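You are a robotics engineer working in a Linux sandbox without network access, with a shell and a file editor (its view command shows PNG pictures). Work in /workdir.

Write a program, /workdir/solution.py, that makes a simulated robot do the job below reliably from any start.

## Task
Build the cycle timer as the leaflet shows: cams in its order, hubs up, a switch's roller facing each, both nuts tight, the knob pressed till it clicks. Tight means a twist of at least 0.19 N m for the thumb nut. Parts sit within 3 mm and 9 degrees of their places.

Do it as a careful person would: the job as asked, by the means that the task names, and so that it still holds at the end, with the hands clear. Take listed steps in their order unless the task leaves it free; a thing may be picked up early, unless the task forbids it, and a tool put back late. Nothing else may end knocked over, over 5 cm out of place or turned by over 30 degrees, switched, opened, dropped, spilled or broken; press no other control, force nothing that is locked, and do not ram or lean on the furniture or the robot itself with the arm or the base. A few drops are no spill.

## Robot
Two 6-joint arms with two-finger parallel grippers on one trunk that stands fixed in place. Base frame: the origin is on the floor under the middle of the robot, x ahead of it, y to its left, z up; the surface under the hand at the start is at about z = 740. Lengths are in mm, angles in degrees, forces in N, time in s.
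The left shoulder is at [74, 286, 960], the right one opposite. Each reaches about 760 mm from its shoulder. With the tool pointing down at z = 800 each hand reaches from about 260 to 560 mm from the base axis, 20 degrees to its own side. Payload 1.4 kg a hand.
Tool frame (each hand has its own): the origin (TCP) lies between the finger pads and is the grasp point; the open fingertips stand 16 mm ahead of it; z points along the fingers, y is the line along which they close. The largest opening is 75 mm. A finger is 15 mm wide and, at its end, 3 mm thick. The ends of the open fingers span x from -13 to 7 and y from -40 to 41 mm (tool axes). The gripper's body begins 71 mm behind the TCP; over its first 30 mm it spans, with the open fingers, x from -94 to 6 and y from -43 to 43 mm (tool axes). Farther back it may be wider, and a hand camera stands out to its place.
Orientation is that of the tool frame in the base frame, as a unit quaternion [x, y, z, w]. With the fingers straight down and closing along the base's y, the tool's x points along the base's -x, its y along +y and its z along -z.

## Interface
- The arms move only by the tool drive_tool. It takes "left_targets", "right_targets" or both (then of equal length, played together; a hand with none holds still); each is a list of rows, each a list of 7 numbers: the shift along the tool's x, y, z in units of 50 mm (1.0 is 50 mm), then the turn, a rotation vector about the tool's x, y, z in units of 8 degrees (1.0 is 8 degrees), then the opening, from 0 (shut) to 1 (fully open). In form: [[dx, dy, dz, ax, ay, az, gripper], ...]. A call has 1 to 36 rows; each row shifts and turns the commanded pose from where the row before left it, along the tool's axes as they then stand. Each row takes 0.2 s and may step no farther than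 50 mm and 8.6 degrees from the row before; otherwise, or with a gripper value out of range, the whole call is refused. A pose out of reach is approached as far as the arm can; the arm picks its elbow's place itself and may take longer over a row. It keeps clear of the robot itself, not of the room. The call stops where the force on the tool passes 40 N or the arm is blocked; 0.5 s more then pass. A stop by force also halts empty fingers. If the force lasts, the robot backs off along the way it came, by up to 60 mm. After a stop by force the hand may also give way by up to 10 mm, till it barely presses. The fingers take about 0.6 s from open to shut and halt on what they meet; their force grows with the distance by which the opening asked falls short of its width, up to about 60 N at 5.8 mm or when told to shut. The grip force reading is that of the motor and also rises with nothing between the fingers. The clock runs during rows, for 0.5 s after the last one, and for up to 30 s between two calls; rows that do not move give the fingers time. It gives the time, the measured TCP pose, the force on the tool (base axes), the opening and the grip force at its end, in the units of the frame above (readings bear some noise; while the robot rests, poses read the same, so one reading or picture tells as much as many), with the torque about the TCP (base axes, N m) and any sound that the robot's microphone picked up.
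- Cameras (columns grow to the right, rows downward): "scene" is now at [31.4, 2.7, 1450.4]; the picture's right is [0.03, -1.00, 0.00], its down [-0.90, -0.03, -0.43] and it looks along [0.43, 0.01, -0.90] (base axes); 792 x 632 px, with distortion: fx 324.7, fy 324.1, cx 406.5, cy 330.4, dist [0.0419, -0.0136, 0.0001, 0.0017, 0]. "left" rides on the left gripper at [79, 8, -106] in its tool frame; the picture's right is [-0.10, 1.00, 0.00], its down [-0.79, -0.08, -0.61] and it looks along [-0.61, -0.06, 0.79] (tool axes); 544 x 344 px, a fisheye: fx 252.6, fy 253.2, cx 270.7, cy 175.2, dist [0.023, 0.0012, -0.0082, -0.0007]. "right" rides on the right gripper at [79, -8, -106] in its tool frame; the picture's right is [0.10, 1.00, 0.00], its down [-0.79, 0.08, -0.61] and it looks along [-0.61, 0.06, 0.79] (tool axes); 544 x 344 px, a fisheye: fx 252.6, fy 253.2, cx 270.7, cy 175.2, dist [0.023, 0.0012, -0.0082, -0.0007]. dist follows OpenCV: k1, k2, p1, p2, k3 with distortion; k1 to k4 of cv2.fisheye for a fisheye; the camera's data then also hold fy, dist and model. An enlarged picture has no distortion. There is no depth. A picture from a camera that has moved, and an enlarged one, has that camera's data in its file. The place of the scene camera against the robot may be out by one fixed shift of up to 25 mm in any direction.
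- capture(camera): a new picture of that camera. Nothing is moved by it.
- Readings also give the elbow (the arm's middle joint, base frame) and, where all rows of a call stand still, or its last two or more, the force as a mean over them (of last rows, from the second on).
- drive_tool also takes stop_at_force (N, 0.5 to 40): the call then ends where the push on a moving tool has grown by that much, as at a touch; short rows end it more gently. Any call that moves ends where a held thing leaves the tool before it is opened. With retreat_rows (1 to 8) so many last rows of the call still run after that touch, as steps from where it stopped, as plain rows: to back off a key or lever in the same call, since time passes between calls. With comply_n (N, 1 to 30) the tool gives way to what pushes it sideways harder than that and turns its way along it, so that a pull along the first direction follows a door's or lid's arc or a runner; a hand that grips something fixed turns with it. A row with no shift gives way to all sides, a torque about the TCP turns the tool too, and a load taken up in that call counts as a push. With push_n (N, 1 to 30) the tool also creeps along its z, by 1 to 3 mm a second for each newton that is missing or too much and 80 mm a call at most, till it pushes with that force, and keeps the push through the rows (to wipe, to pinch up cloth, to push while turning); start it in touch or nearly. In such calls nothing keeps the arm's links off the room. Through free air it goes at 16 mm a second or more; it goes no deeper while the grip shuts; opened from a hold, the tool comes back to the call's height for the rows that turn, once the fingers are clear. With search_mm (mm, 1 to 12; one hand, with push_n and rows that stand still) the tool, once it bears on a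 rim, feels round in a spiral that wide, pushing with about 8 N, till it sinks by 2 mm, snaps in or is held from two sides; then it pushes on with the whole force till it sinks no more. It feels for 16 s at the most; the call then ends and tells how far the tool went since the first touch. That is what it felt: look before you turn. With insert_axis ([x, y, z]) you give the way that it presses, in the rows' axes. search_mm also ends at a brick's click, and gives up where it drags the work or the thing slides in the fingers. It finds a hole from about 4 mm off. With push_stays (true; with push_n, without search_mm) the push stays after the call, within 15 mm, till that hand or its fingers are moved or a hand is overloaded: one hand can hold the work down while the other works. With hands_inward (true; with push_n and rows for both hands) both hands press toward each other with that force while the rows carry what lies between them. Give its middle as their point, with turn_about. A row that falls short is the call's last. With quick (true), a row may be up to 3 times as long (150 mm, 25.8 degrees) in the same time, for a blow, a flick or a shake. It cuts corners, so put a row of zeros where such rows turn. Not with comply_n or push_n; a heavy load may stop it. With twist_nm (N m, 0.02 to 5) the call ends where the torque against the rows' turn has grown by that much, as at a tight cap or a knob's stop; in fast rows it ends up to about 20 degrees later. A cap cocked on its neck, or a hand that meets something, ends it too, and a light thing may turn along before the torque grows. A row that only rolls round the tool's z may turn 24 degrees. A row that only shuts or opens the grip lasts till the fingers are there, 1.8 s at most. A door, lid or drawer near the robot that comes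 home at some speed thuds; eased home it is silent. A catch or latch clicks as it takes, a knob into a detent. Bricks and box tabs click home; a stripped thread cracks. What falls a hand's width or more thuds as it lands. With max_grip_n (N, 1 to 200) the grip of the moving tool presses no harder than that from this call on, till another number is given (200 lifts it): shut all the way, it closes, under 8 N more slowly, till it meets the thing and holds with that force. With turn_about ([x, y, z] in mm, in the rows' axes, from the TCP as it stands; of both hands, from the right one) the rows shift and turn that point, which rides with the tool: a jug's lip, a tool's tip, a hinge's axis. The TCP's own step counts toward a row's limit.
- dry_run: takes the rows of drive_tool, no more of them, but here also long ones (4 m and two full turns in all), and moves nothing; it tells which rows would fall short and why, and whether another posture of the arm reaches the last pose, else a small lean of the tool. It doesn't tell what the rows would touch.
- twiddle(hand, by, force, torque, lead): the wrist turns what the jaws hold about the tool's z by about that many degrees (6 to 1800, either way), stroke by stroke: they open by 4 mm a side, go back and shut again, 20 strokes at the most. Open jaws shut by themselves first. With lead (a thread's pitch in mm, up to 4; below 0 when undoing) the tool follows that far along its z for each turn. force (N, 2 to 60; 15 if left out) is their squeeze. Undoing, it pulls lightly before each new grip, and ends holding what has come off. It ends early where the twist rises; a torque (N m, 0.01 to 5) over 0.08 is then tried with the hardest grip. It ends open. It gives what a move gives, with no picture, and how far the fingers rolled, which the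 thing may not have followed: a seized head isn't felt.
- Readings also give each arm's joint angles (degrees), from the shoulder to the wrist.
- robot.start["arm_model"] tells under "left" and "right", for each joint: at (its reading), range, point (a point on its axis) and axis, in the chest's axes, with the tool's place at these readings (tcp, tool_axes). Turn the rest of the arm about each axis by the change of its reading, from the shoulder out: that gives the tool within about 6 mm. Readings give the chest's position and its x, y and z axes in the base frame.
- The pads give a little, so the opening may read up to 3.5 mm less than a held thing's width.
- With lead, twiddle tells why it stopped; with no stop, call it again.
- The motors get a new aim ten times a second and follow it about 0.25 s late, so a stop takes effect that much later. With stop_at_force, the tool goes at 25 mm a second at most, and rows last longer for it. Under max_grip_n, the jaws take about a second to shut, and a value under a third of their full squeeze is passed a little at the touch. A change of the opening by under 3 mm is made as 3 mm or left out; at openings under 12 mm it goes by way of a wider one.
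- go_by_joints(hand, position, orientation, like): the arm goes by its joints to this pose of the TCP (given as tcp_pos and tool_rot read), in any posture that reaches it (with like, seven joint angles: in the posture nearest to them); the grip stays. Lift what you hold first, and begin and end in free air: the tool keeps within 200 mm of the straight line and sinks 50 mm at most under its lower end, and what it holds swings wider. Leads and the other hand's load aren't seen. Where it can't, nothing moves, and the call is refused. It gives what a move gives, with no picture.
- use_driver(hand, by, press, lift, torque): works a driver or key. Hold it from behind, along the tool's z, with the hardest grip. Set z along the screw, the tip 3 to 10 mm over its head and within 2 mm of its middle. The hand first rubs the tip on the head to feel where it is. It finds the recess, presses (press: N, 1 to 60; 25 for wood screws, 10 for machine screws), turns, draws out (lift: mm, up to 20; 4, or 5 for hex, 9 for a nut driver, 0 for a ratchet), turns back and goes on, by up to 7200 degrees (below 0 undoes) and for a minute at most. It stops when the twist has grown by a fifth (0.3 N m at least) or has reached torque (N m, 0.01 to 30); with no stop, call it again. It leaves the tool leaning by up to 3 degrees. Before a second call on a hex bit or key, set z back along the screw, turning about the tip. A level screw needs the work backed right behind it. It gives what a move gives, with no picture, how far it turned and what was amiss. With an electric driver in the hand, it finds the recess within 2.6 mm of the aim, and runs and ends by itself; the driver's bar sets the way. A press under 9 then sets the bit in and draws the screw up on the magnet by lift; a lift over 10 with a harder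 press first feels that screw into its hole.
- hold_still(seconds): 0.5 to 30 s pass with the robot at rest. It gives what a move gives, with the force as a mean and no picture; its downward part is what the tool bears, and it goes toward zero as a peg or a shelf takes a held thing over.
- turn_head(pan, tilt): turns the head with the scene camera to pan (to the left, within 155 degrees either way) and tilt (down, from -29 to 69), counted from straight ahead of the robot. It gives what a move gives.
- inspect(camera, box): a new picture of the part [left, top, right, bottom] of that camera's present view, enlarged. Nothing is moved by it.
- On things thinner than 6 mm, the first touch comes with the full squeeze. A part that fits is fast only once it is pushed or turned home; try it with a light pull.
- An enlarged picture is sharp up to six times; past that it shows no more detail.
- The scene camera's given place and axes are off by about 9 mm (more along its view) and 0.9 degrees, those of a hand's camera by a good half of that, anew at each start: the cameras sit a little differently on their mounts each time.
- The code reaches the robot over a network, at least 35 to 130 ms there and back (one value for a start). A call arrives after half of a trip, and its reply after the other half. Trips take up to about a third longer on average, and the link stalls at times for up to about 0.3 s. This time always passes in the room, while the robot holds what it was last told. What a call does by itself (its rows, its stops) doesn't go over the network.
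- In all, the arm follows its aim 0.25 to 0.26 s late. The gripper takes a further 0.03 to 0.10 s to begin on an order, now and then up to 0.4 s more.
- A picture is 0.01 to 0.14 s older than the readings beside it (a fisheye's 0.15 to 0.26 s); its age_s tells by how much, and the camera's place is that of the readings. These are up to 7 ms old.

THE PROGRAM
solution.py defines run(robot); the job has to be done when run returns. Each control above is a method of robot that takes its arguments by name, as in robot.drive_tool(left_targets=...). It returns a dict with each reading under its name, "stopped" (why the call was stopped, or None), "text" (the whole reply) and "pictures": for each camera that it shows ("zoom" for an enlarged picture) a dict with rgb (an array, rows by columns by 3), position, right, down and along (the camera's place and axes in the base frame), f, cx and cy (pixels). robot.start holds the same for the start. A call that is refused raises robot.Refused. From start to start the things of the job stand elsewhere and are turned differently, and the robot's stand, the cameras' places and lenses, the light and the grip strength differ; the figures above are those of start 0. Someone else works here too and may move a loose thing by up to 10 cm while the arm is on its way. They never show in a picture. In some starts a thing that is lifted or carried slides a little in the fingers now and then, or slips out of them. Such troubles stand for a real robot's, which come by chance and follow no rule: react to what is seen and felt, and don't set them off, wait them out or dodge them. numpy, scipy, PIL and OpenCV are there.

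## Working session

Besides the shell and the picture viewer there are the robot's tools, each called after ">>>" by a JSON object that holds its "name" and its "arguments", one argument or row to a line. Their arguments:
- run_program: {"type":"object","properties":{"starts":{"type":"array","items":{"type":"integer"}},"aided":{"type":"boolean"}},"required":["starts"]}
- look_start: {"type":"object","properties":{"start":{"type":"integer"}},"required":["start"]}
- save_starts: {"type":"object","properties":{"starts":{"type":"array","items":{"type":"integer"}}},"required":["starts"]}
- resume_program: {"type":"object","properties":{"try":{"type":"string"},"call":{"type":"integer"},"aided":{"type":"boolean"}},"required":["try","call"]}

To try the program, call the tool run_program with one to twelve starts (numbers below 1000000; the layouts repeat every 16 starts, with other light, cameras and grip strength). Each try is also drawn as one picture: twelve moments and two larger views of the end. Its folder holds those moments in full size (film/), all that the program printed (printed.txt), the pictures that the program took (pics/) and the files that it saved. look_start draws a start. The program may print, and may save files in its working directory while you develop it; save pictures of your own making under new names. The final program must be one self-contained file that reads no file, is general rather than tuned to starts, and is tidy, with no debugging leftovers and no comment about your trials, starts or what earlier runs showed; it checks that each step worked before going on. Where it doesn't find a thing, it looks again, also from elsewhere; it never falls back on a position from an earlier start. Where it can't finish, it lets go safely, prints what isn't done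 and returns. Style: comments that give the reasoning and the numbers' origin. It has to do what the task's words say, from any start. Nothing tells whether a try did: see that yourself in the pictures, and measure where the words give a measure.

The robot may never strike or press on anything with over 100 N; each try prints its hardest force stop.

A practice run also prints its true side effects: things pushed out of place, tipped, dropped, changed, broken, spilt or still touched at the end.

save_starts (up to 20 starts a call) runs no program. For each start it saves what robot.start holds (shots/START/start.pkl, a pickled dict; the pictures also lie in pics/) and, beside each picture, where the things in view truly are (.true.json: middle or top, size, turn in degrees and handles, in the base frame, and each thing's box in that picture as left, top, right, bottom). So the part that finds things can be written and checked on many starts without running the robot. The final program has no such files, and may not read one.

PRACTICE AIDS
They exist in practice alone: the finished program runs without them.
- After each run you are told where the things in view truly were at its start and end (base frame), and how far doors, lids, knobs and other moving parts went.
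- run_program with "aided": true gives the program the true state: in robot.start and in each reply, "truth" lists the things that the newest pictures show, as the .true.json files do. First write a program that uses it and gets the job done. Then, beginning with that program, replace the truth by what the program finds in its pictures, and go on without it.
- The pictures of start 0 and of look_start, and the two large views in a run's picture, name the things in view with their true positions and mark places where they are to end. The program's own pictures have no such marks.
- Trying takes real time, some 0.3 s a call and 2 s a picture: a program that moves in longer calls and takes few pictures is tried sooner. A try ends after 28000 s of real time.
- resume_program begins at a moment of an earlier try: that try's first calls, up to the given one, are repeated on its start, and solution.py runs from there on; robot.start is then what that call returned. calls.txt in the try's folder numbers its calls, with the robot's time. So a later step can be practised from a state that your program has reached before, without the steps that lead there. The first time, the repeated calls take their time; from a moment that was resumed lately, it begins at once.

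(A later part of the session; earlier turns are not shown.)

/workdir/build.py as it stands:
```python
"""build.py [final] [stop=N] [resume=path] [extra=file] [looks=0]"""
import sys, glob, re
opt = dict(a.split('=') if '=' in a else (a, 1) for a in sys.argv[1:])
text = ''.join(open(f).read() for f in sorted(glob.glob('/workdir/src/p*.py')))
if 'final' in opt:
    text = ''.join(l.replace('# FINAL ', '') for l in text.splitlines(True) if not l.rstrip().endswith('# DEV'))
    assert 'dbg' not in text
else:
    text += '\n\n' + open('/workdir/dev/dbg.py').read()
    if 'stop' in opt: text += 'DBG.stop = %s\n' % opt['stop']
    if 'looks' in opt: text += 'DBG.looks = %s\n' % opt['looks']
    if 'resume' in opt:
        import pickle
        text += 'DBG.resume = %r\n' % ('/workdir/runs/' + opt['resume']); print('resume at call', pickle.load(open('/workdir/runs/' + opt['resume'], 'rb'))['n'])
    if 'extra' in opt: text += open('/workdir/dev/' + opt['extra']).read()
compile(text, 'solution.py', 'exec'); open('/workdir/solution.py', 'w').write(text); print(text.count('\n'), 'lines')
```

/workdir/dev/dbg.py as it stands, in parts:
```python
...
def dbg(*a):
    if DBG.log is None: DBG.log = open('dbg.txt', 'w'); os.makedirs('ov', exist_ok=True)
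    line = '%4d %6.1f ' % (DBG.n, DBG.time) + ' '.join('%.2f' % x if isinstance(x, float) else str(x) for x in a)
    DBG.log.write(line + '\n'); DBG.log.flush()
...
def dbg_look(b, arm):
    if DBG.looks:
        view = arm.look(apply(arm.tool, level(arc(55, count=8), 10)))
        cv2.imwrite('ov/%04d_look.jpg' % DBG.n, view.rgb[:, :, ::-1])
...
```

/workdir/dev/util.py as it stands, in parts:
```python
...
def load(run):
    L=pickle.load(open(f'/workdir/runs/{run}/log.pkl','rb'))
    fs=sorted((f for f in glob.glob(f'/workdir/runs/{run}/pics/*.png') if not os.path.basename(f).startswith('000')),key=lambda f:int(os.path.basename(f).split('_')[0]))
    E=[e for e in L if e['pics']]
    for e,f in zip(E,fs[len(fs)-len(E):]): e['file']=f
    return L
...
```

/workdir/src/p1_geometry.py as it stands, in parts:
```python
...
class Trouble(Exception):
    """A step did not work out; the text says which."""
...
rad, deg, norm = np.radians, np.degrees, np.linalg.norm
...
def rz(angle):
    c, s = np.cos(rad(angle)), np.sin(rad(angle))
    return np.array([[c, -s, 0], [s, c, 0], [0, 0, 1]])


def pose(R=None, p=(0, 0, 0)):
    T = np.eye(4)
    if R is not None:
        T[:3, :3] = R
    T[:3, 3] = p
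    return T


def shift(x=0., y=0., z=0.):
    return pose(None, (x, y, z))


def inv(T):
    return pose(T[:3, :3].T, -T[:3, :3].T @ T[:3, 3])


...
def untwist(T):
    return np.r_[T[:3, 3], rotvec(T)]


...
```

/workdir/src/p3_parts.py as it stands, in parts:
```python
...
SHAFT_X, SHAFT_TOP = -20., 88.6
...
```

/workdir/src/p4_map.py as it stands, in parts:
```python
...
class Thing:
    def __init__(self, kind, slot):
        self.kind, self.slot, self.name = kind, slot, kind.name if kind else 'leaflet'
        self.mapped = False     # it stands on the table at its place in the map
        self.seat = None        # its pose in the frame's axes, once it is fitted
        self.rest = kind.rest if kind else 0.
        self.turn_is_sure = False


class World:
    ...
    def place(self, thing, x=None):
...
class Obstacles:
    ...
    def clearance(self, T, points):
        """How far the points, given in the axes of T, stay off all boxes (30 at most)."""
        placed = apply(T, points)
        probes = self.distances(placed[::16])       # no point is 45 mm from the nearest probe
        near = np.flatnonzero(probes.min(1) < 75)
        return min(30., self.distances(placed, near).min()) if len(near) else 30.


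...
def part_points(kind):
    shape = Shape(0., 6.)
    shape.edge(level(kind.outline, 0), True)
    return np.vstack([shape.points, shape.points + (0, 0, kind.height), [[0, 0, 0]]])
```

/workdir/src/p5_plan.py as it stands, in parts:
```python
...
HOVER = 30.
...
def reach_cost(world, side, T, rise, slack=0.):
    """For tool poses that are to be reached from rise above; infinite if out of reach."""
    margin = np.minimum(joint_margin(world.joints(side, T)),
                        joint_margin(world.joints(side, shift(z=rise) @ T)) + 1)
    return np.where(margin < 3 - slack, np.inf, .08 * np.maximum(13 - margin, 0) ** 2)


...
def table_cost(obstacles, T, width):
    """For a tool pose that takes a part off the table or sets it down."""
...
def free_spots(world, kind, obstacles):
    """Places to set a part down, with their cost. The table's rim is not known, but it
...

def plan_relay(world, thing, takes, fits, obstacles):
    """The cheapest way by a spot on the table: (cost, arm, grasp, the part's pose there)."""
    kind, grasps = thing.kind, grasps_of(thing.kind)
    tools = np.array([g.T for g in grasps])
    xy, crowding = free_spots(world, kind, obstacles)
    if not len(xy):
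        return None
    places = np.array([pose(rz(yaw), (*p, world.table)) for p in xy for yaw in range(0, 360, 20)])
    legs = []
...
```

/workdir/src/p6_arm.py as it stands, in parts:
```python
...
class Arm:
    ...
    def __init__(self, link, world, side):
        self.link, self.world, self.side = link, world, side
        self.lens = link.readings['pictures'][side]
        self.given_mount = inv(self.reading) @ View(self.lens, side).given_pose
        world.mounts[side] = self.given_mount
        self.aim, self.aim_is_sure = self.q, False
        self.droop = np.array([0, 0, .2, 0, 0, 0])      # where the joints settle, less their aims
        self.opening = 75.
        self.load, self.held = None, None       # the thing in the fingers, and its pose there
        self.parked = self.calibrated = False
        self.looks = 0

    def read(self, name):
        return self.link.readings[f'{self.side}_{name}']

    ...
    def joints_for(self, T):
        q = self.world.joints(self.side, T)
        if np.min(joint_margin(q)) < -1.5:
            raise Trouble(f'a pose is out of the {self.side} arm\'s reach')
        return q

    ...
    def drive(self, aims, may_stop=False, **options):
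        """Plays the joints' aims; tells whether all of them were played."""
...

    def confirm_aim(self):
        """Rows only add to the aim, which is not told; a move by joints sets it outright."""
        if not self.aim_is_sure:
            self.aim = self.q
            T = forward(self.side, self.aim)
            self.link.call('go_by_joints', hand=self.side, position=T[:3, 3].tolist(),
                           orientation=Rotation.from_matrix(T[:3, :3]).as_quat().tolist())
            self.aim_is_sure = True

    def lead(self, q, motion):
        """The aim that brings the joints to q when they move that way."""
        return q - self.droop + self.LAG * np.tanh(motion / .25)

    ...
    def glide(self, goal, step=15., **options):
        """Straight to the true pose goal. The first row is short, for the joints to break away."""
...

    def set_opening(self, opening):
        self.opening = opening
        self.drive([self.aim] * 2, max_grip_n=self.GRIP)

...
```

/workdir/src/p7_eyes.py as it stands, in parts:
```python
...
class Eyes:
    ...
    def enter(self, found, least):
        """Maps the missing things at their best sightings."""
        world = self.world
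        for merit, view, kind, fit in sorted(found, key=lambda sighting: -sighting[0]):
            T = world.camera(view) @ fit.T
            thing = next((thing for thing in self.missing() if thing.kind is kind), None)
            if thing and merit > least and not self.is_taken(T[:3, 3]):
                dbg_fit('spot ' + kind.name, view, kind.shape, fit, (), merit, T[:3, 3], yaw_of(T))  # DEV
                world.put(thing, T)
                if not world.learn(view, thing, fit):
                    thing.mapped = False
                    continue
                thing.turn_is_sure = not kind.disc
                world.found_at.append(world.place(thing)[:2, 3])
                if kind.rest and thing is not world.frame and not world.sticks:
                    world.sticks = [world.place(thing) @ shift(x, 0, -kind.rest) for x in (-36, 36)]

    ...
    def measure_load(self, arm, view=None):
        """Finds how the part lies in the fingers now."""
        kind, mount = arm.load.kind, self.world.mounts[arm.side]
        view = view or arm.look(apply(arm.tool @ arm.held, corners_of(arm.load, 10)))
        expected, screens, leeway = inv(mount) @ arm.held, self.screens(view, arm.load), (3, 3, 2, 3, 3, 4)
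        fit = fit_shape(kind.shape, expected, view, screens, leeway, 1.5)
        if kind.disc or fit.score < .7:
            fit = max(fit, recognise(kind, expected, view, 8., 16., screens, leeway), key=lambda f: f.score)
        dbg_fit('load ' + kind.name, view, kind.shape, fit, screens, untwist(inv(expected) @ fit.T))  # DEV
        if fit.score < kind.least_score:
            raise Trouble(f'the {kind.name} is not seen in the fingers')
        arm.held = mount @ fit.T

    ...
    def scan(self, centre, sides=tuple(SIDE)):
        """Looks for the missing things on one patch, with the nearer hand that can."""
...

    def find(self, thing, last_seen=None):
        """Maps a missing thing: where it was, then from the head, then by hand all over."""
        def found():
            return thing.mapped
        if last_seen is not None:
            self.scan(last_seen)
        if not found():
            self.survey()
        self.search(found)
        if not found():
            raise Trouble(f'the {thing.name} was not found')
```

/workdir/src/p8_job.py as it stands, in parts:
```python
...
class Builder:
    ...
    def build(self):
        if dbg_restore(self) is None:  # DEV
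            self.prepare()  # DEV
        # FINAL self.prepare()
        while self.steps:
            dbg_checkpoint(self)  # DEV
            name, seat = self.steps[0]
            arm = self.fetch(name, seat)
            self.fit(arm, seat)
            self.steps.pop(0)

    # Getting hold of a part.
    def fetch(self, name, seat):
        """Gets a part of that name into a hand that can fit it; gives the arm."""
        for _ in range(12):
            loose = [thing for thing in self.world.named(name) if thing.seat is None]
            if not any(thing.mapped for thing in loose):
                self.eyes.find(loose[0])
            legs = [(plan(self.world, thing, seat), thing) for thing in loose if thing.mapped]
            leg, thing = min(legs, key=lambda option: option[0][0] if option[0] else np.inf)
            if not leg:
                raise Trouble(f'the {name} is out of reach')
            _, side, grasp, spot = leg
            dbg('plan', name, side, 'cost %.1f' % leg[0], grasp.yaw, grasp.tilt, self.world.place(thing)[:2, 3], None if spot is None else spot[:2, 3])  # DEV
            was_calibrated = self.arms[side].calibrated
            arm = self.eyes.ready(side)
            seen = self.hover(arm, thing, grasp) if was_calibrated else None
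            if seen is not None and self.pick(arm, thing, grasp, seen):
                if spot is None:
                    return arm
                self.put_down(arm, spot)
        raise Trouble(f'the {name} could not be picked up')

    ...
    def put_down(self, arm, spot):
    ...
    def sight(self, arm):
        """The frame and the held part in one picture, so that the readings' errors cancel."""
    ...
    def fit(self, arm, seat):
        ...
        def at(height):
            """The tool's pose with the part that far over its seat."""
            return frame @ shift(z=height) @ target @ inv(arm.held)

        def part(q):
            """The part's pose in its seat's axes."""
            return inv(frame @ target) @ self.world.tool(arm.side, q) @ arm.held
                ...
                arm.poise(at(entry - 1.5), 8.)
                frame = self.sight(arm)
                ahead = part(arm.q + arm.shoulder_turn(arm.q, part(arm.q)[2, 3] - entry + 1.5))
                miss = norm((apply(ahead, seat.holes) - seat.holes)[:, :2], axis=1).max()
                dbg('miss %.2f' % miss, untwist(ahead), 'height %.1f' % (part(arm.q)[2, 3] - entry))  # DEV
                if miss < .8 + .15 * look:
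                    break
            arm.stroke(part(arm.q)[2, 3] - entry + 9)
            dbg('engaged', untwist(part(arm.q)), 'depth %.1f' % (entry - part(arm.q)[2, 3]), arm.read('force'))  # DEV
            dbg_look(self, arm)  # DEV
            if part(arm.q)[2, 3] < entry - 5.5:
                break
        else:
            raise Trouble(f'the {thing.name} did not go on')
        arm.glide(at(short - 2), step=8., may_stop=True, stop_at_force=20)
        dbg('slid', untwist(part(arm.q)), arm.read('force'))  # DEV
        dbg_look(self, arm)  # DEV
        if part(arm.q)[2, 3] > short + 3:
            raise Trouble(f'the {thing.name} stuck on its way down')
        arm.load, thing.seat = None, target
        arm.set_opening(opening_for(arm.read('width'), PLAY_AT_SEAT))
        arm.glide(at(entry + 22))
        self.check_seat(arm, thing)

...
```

View /workdir/pics/a.png

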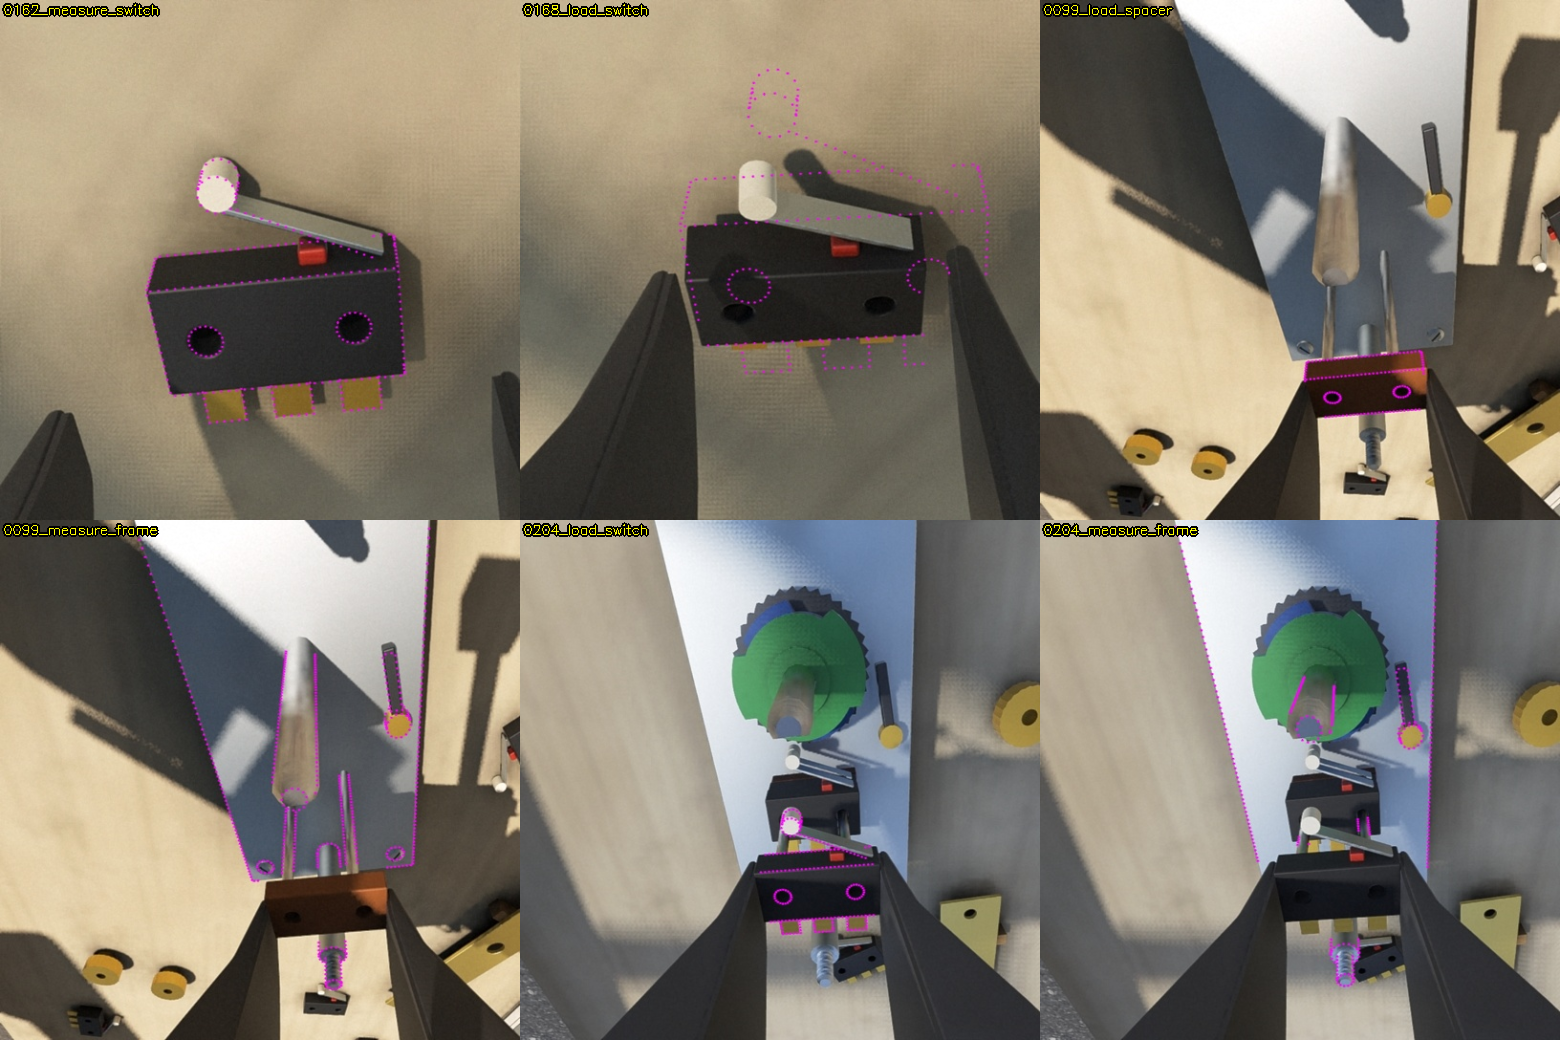

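```bash
cd /workdir && python3 - <<'E'
p='/workdir/src/p6_arm.py'; s=open(p).read()
s=s.replace('''    def set_opening(self, opening):''','''    def wiggle(self, goal, radius, turn=0.):
        """Circles about a goal that is blocked, in a widening spiral, to let a hole find its
        pin. The shoulder keeps leaning on it."""
        phases = np.arange(0, 1081, 45)
        sizes = np.linspace(.3, 1, len(phases))
        path = self.joints_for(np.array([goal] + [
            shift(*goal[:3, 3] + size * radius * rz(phase)[0]) @ pose(rz(size * turn * np.sin(rad(.7 * phase)))
                                                                      @ goal[:3, :3])
            for phase, size in zip(phases, sizes)] + [goal]))
        motion = 8 * np.diff(path, axis=0)
        motion[:, 1] = 1
        return self.drive(self.lead(path[1:], motion), may_stop=True)

    def set_opening(self, opening):''')
s=s.replace('''                self.aim, self.aim_is_sure = self.q, False
                if may_stop:''','''                self.aim, self.aim_is_sure = self.q, False
                if may_stop and not self.has_lost_load():''')
s=s.replace('''    def confirm_aim(self):''','''    def has_lost_load(self):
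        return self.load is not None and self.read('width') < 10       # the thinnest part is 18

    def confirm_aim(self):''')
open(p,'w').write(s)

p='/workdir/src/p8_job.py'; s=open(p).read()
s=s.replace('''            name, seat = self.steps[0]
            arm = self.fetch(name, seat)
            self.fit(arm, seat)
            self.steps.pop(0)
''','''            self.do_step(*self.steps[0])
            self.steps.pop(0)

    def do_step(self, name, seat):
        for attempts_left in range(5, -1, -1):
            try:
                return self.fit(self.fetch(name, seat), seat)
            except Trouble as trouble:
                dbg('TROUBLE', trouble)  # DEV
                if not attempts_left:
                    raise
                self.recover()

    def recover(self):
        """Gets the hands empty and clear, to begin a step afresh."""
        for arm in self.arms.values():
            if not arm.parked:
                arm.set_opening(arm.opening)        # gives a slipping part time to fall
                if arm.has_lost_load():
                    arm.load.last_seen, arm.load = arm.tool[:2, 3], None
                    dbg_look(self, arm)  # DEV
                self.rise(arm)
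                if arm.load:
                    self.put_down(arm, nearest_spot(self.world, arm))

    def rise(self, arm):
        """Straight up out of whatever the hand is in."""
        frame, tool = self.world.place(self.world.frame), arm.tool
        near_frame = norm((tool - frame)[:2, 3]) < 110
        height = frame[2, 3] + SHAFT_TOP + 35 if near_frame else self.world.table + HOVER + 12
        if tool[2, 3] < height - 5:
            arm.glide(shift(z=height - tool[2, 3]) @ tool)
''')
s=s.replace('''                self.eyes.find(loose[0])
''','''                self.eyes.find(loose[0])
''')
s=s.replace('''            if not any(thing.mapped for thing in loose):
                self.eyes.find(loose[0])
''','''            for thing in loose:
                if not thing.mapped and (thing.last_seen is not None or not any(t.mapped for t in loose)):
                    self.eyes.find(thing)
''')
s=s.replace('''            thing.mapped = False
            self.eyes.find(thing, planned[:2, 3])
            return None''','''            thing.mapped, thing.last_seen = False, planned[:2, 3]
            return None''')
old=s[s.index("            dbg('engaged'"):s.index("        else:\n            raise Trouble(f'the {thing.name} did not go on')")]
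s=s.replace(old,'''            dbg('engaged', untwist(part(arm.q)), 'depth %.1f' % (entry - part(arm.q)[2, 3]), arm.read('force'))  # DEV
            frame = self.sight(arm)  # DEV
            dbg('CONTACT', thing.name, untwist(part(arm.q)), 'depth %.1f' % (entry - part(arm.q)[2, 3]), 'cam', (inv(frame @ target) @ arm.tool @ self.world.mounts[arm.side])[:2, 3])  # DEV
            if part(arm.q)[2, 3] > entry - 4:
                arm.wiggle(at(entry - 7), 3.)
                frame = self.sight(arm)
                dbg('WIGGLED', thing.name, untwist(part(arm.q)), 'depth %.1f' % (entry - part(arm.q)[2, 3]))  # DEV
            if part(arm.q)[2, 3] < entry - 4:
                break
''')
open(p,'w').write(s)

p='/workdir/src/p7_eyes.py'; s=open(p).read()
s=s.replace('''    def find(self, thing, last_seen=None):''','''    def find(self, thing):''')
s=s.replace('''        if last_seen is not None:
            self.scan(last_seen)
''','''        if thing.last_seen is not None:
            self.scan(thing.last_seen)
''')
s=s.replace('''                thing.turn_is_sure = not kind.disc
''','''                thing.turn_is_sure, thing.last_seen = not kind.disc, None
''')
s=s.replace('''        kind, mount = arm.load.kind, self.world.mounts[arm.side]
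''','''        kind, mount = arm.load.kind, self.world.mounts[arm.side]
        if arm.has_lost_load():
            raise Trouble(f'the {kind.name} slipped out of the fingers')
''')
open(p,'w').write(s)
p='/workdir/src/p4_map.py'; s=open(p).read()
s=s.replace('''        self.turn_is_sure = False
''','''        self.turn_is_sure = False
        self.last_seen = None   # where it went missing
''')
open(p,'w').write(s)
p='/workdir/src/p5_plan.py'; s=open(p).read()
s=s.replace('''def plan_relay(''','''def nearest_spot(world, arm):
    """A pose on the table at which the arm can be rid of its load as it holds it."""
    kind, obstacles = arm.load.kind, world.obstacles()
    xy, crowding = free_spots(world, kind, obstacles)
    places = np.array([pose(rz(yaw), (*p, world.table)) for p in xy for yaw in range(0, 360, 20)])
    tools = places @ inv(arm.held)
    costs = np.repeat(crowding, 18) + reach_cost(world, arm.side, tools, HOVER)
    costs += .02 * norm(places[:, :2, 3] - arm.tool[:2, 3], axis=1)
    for k in np.argsort(costs)[:np.isfinite(costs).sum()]:
        if (table_cost(obstacles, tools[k], arm.read('width')) < 3
                and obstacles.clearance(places[k], part_points(kind)) > 10):
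            return places[k]
    raise Trouble(f'there is no room to set the {kind.name} down')


def plan_relay(''')
open(p,'w').write(s)
E
python3 build.py stop=13 looks=1
```

```text
2059 lines
```

>>> {"name": "run_program", "arguments": {
  "starts": [1,3,6,12]
}}

```text
start 1: the program ran to its end; ended at 776 s after 465 calls; force stops 0; side effects: none; picture: runs/015_start1/film.png
truly, at the start (base frame, mm): timer frame middle [456.0, 196.0, 799.0], turned -179.0 degrees; ratchet wheel middle [299.0, 306.0, 744.0], turned -43.0 degrees; switch spacer middle [302.0, 186.0, 744.0], turned -39.0 degrees; blue cam middle [530.0, 443.0, 745.0], turned -15.0 degrees; micro switch middle [465.0, -183.0, 745.0], turned -3.0 degrees; green cam middle [507.0, 31.0, 745.0], turned -60.0 degrees; micro switch middle [315.0, -242.0, 745.0], turned -28.0 degrees; yellow cam middle [429.0, 405.0, 745.0], turned -96.0 degrees; micro switch middle [322.0, -143.0, 745.0], turned 10.0 degrees; red cam middle [384.0, 308.0, 745.0], turned 65.0 degrees; micro switch middle [381.0, -77.0, 745.0], turned 134.0 degrees; white cam middle [539.0, 322.0, 745.0], turned 51.0 degrees; micro switch middle [401.0, 25.0, 745.0], turned -44.0 degrees; top plate middle [588.0, -55.0, 753.0], turned -82.0 degrees; cycle dial middle [363.0, 473.0, 744.0], turned -91.0 degrees; thumb nut middle [606.0, 77.0, 748.0], turned -70.0 degrees
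truly, at the end (base frame, mm): timer frame middle [456.0, 196.0, 799.0], turned -178.0 degrees; ratchet wheel middle [476.0, 197.0, 774.0], turned -178.0 degrees; switch spacer middle [429.0, 195.0, 774.0], turned 3.0 degrees; blue cam middle [476.0, 197.0, 783.0], turned -179.0 degrees; micro switch middle [431.0, 196.0, 816.0], turned -178.0 degrees; green cam middle [476.0, 197.0, 794.0], turned -178.0 degrees; micro switch middle [431.0, 195.0, 827.0], turned -178.0 degrees; yellow cam middle [476.0, 197.0, 805.0], turned -178.0 degrees; micro switch middle [432.0, 196.0, 794.0], turned -178.0 degrees; red cam middle [476.0, 197.0, 816.0], turned -178.0 degrees; micro switch middle [432.0, 196.0, 783.0], turned -177.0 degrees; white cam middle [476.0, 199.0, 827.0], turned -178.0 degrees; micro switch middle [432.0, 196.0, 805.0], turned -178.0 degrees; top plate middle [455.0, 196.0, 835.0], turned -178.0 degrees; cycle dial middle [363.0, 473.0, 744.0], turned -91.0 degrees; thumb nut middle [606.0, 77.0, 748.0], turned -70.0 degrees
Not done: dev stop
steps left 4 sim 776 real 1539 cpu 76

start 3: the program ran to its end; ended at 738 s after 438 calls; force stops 0; side effects: none; picture: runs/015_start3/film.png
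truly, at the start (base frame, mm): timer frame middle [429.0, 178.0, 799.0], turned -68.0 degrees; ratchet wheel middle [277.0, 286.0, 744.0], turned -37.0 degrees; switch spacer middle [278.0, 184.0, 744.0], turned -61.0 degrees; blue cam middle [550.0, 257.0, 745.0], turned -129.0 degrees; micro switch middle [563.0, -141.0, 745.0], turned 6.0 degrees; green cam middle [548.0, 400.0, 745.0], turned 6.0 degrees; micro switch middle [503.0, -60.0, 745.0], turned -82.0 degrees; yellow cam middle [317.0, 370.0, 745.0], turned -89.0 degrees; micro switch middle [537.0, 177.0, 745.0], turned 54.0 degrees; red cam middle [404.0, 323.0, 745.0], turned 35.0 degrees; micro switch middle [312.0, -141.0, 745.0], turned 178.0 degrees; white cam middle [523.0, 479.0, 745.0], turned 77.0 degrees; micro switch middle [433.0, -117.0, 745.0], turned -43.0 degrees; top plate middle [587.0, 32.0, 753.0], turned -108.0 degrees; cycle dial middle [344.0, 559.0, 744.0], turned -99.0 degrees; thumb nut middle [330.0, -45.0, 748.0], turned -175.0 degrees
truly, at the end (base frame, mm): timer frame middle [429.0, 178.0, 799.0], turned -68.0 degrees; ratchet wheel middle [421.0, 197.0, 774.0], turned -68.0 degrees; switch spacer middle [438.0, 153.0, 774.0], turned -66.0 degrees; blue cam middle [421.0, 197.0, 783.0], turned -68.0 degrees; micro switch middle [437.0, 156.0, 816.0], turned -68.0 degrees; green cam middle [421.0, 197.0, 794.0], turned -68.0 degrees; micro switch middle [438.0, 157.0, 805.0], turned -68.0 degrees; yellow cam middle [421.0, 197.0, 805.0], turned -68.0 degrees; micro switch middle [438.0, 156.0, 827.0], turned -68.0 degrees; red cam middle [421.0, 197.0, 816.0], turned -68.0 degrees; micro switch middle [438.0, 156.0, 783.0], turned -68.0 degrees; white cam middle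 [420.0, 197.0, 827.0], turned -68.0 degrees; micro switch middle [438.0, 157.0, 794.0], turned -68.0 degrees; top plate middle [428.0, 179.0, 835.0], turned -68.0 degrees; cycle dial middle [344.0, 559.0, 744.0], turned -99.0 degrees; thumb nut middle [330.0, -45.0, 748.0], turned -175.0 degrees
Not done: dev stop
steps left 4 sim 738 real 1459 cpu 81

start 6: the program ran to its end; ended at 621 s after 378 calls; force stops 0; side effects: none; picture: runs/015_start6/film.png
truly, at the start (base frame, mm): timer frame middle [377.0, 137.0, 799.0], turned -85.0 degrees; ratchet wheel middle [430.0, 297.0, 744.0], turned 82.0 degrees; switch spacer middle [575.0, -140.0, 744.0], turned -37.0 degrees; blue cam middle [387.0, 424.0, 745.0], turned -51.0 degrees; micro switch middle [403.0, -12.0, 745.0], turned -61.0 degrees; green cam middle [280.0, 158.0, 745.0], turned 47.0 degrees; micro switch middle [312.0, -131.0, 745.0], turned 58.0 degrees; yellow cam middle [281.0, 249.0, 745.0], turned -86.0 degrees; micro switch middle [322.0, -42.0, 745.0], turned -160.0 degrees; red cam middle [536.0, 157.0, 745.0], turned 137.0 degrees; micro switch middle [236.0, -105.0, 745.0], turned -74.0 degrees; white cam middle [472.0, 386.0, 745.0], turned -68.0 degrees; micro switch middle [365.0, -266.0, 745.0], turned 45.0 degrees; top plate middle [479.0, -39.0, 753.0], turned -81.0 degrees; cycle dial middle [357.0, 516.0, 744.0], turned -128.0 degrees; thumb nut middle [472.0, 135.0, 748.0], turned -97.0 degrees
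truly, at the end (base frame, mm): timer frame middle [377.0, 137.0, 799.0], turned -85.0 degrees; ratchet wheel middle [375.0, 157.0, 774.0], turned -85.0 degrees; blue cam middle [375.0, 157.0, 783.0], turned -85.0 degrees; micro switch middle [380.0, 113.0, 816.0], turned -85.0 degrees; green cam middle [375.0, 157.0, 794.0], turned -85.0 degrees; micro switch middle [379.0, 112.0, 805.0], turned -85.0 degrees; yellow cam middle [375.0, 157.0, 805.0], turned -85.0 degrees; micro switch middle [379.0, 113.0, 783.0], turned -85.0 degrees; red cam middle [375.0, 157.0, 816.0], turned -85.0 degrees; micro switch middle [380.0, 113.0, 794.0], turned -85.0 degrees; white cam middle [373.0, 157.0, 827.0], turned -85.0 degrees; micro switch middle [380.0, 112.0, 827.0], turned -85.0 degrees; top plate middle [377.0, 136.0, 835.0], turned -85.0 degrees; cycle dial middle [357.0, 516.0, 744.0], turned -128.0 degrees; thumb nut middle [472.0, 135.0, 748.0], turned -97.0 degrees; thumb nut middle [551.0, 228.0, 748.0], turned 75.0 degrees
Not done: dev stop
steps left 4 sim 621 real 1332 cpu 69

start 12: the program ran to its end; ended at 836 s after 485 calls; force stops 0; side effects: none; picture: runs/015_start12/film.png
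truly, at the start (base frame, mm): timer frame middle [497.0, 97.0, 799.0], turned -85.0 degrees; ratchet wheel middle [352.0, 121.0, 744.0], turned -46.0 degrees; switch spacer middle [580.0, -14.0, 744.0], turned -117.0 degrees; blue cam middle [612.0, 354.0, 745.0], turned 12.0 degrees; micro switch middle [454.0, -291.0, 745.0], turned 151.0 degrees; green cam middle [603.0, 229.0, 745.0], turned -162.0 degrees; micro switch middle [402.0, -178.0, 745.0], turned -35.0 degrees; yellow cam middle [324.0, 270.0, 745.0], turned -95.0 degrees; micro switch middle [365.0, -278.0, 745.0], turned -24.0 degrees; red cam middle [605.0, 107.0, 745.0], turned 89.0 degrees; micro switch middle [359.0, -37.0, 745.0], turned -11.0 degrees; white cam middle [517.0, 356.0, 745.0], turned -117.0 degrees; micro switch middle [432.0, -34.0, 745.0], turned 108.0 degrees; top plate middle [524.0, -163.0, 753.0], turned -87.0 degrees; cycle dial middle [361.0, 452.0, 744.0], turned -111.0 degrees; thumb nut middle [323.0, 22.0, 748.0], turned -76.0 degrees
truly, at the end (base frame, mm): timer frame middle [498.0, 97.0, 799.0], turned -85.0 degrees; ratchet wheel middle [496.0, 117.0, 774.0], turned -85.0 degrees; blue cam middle [496.0, 117.0, 783.0], turned -85.0 degrees; micro switch middle [500.0, 73.0, 805.0], turned -85.0 degrees; green cam middle [496.0, 117.0, 794.0], turned -85.0 degrees; micro switch middle [499.0, 73.0, 816.0], turned -85.0 degrees; yellow cam middle [496.0, 117.0, 805.0], turned -85.0 degrees; micro switch middle [500.0, 73.0, 827.0], turned -85.0 degrees; red cam middle [496.0, 117.0, 816.0], turned -85.0 degrees; micro switch middle [499.0, 74.0, 783.0], turned -85.0 degrees; white cam middle [494.0, 117.0, 827.0], turned -85.0 degrees; micro switch middle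 [499.0, 74.0, 794.0], turned -85.0 degrees; top plate middle [498.0, 98.0, 835.0], turned -85.0 degrees; cycle dial middle [361.0, 452.0, 744.0], turned -111.0 degrees; thumb nut middle [323.0, 22.0, 748.0], turned -76.0 degrees; thumb nut middle [531.0, 252.0, 748.0], turned -119.0 degrees
Not done: dev stop
steps left 4 sim 836 real 1615 cpu 80
```

```bash
cd /workdir; wc -l src/*.py; ls runs | tail -20
```

```text
  151 src/p1_geometry.py
  296 src/p2_vision.py
  385 src/p3_parts.py
  218 src/p4_map.py
  239 src/p5_plan.py
  238 src/p6_arm.py
  254 src/p7_eyes.py
  221 src/p8_job.py
 2002 total
008_start27
008_start28
008_start29
008_start30
008_start31
009_start1
010_start1
011_start13
011_start8
011_start9
012_start1
013_start1
014_start1
014_start12
014_start3
014_start6
015_start1
015_start12
015_start3
015_start6
```

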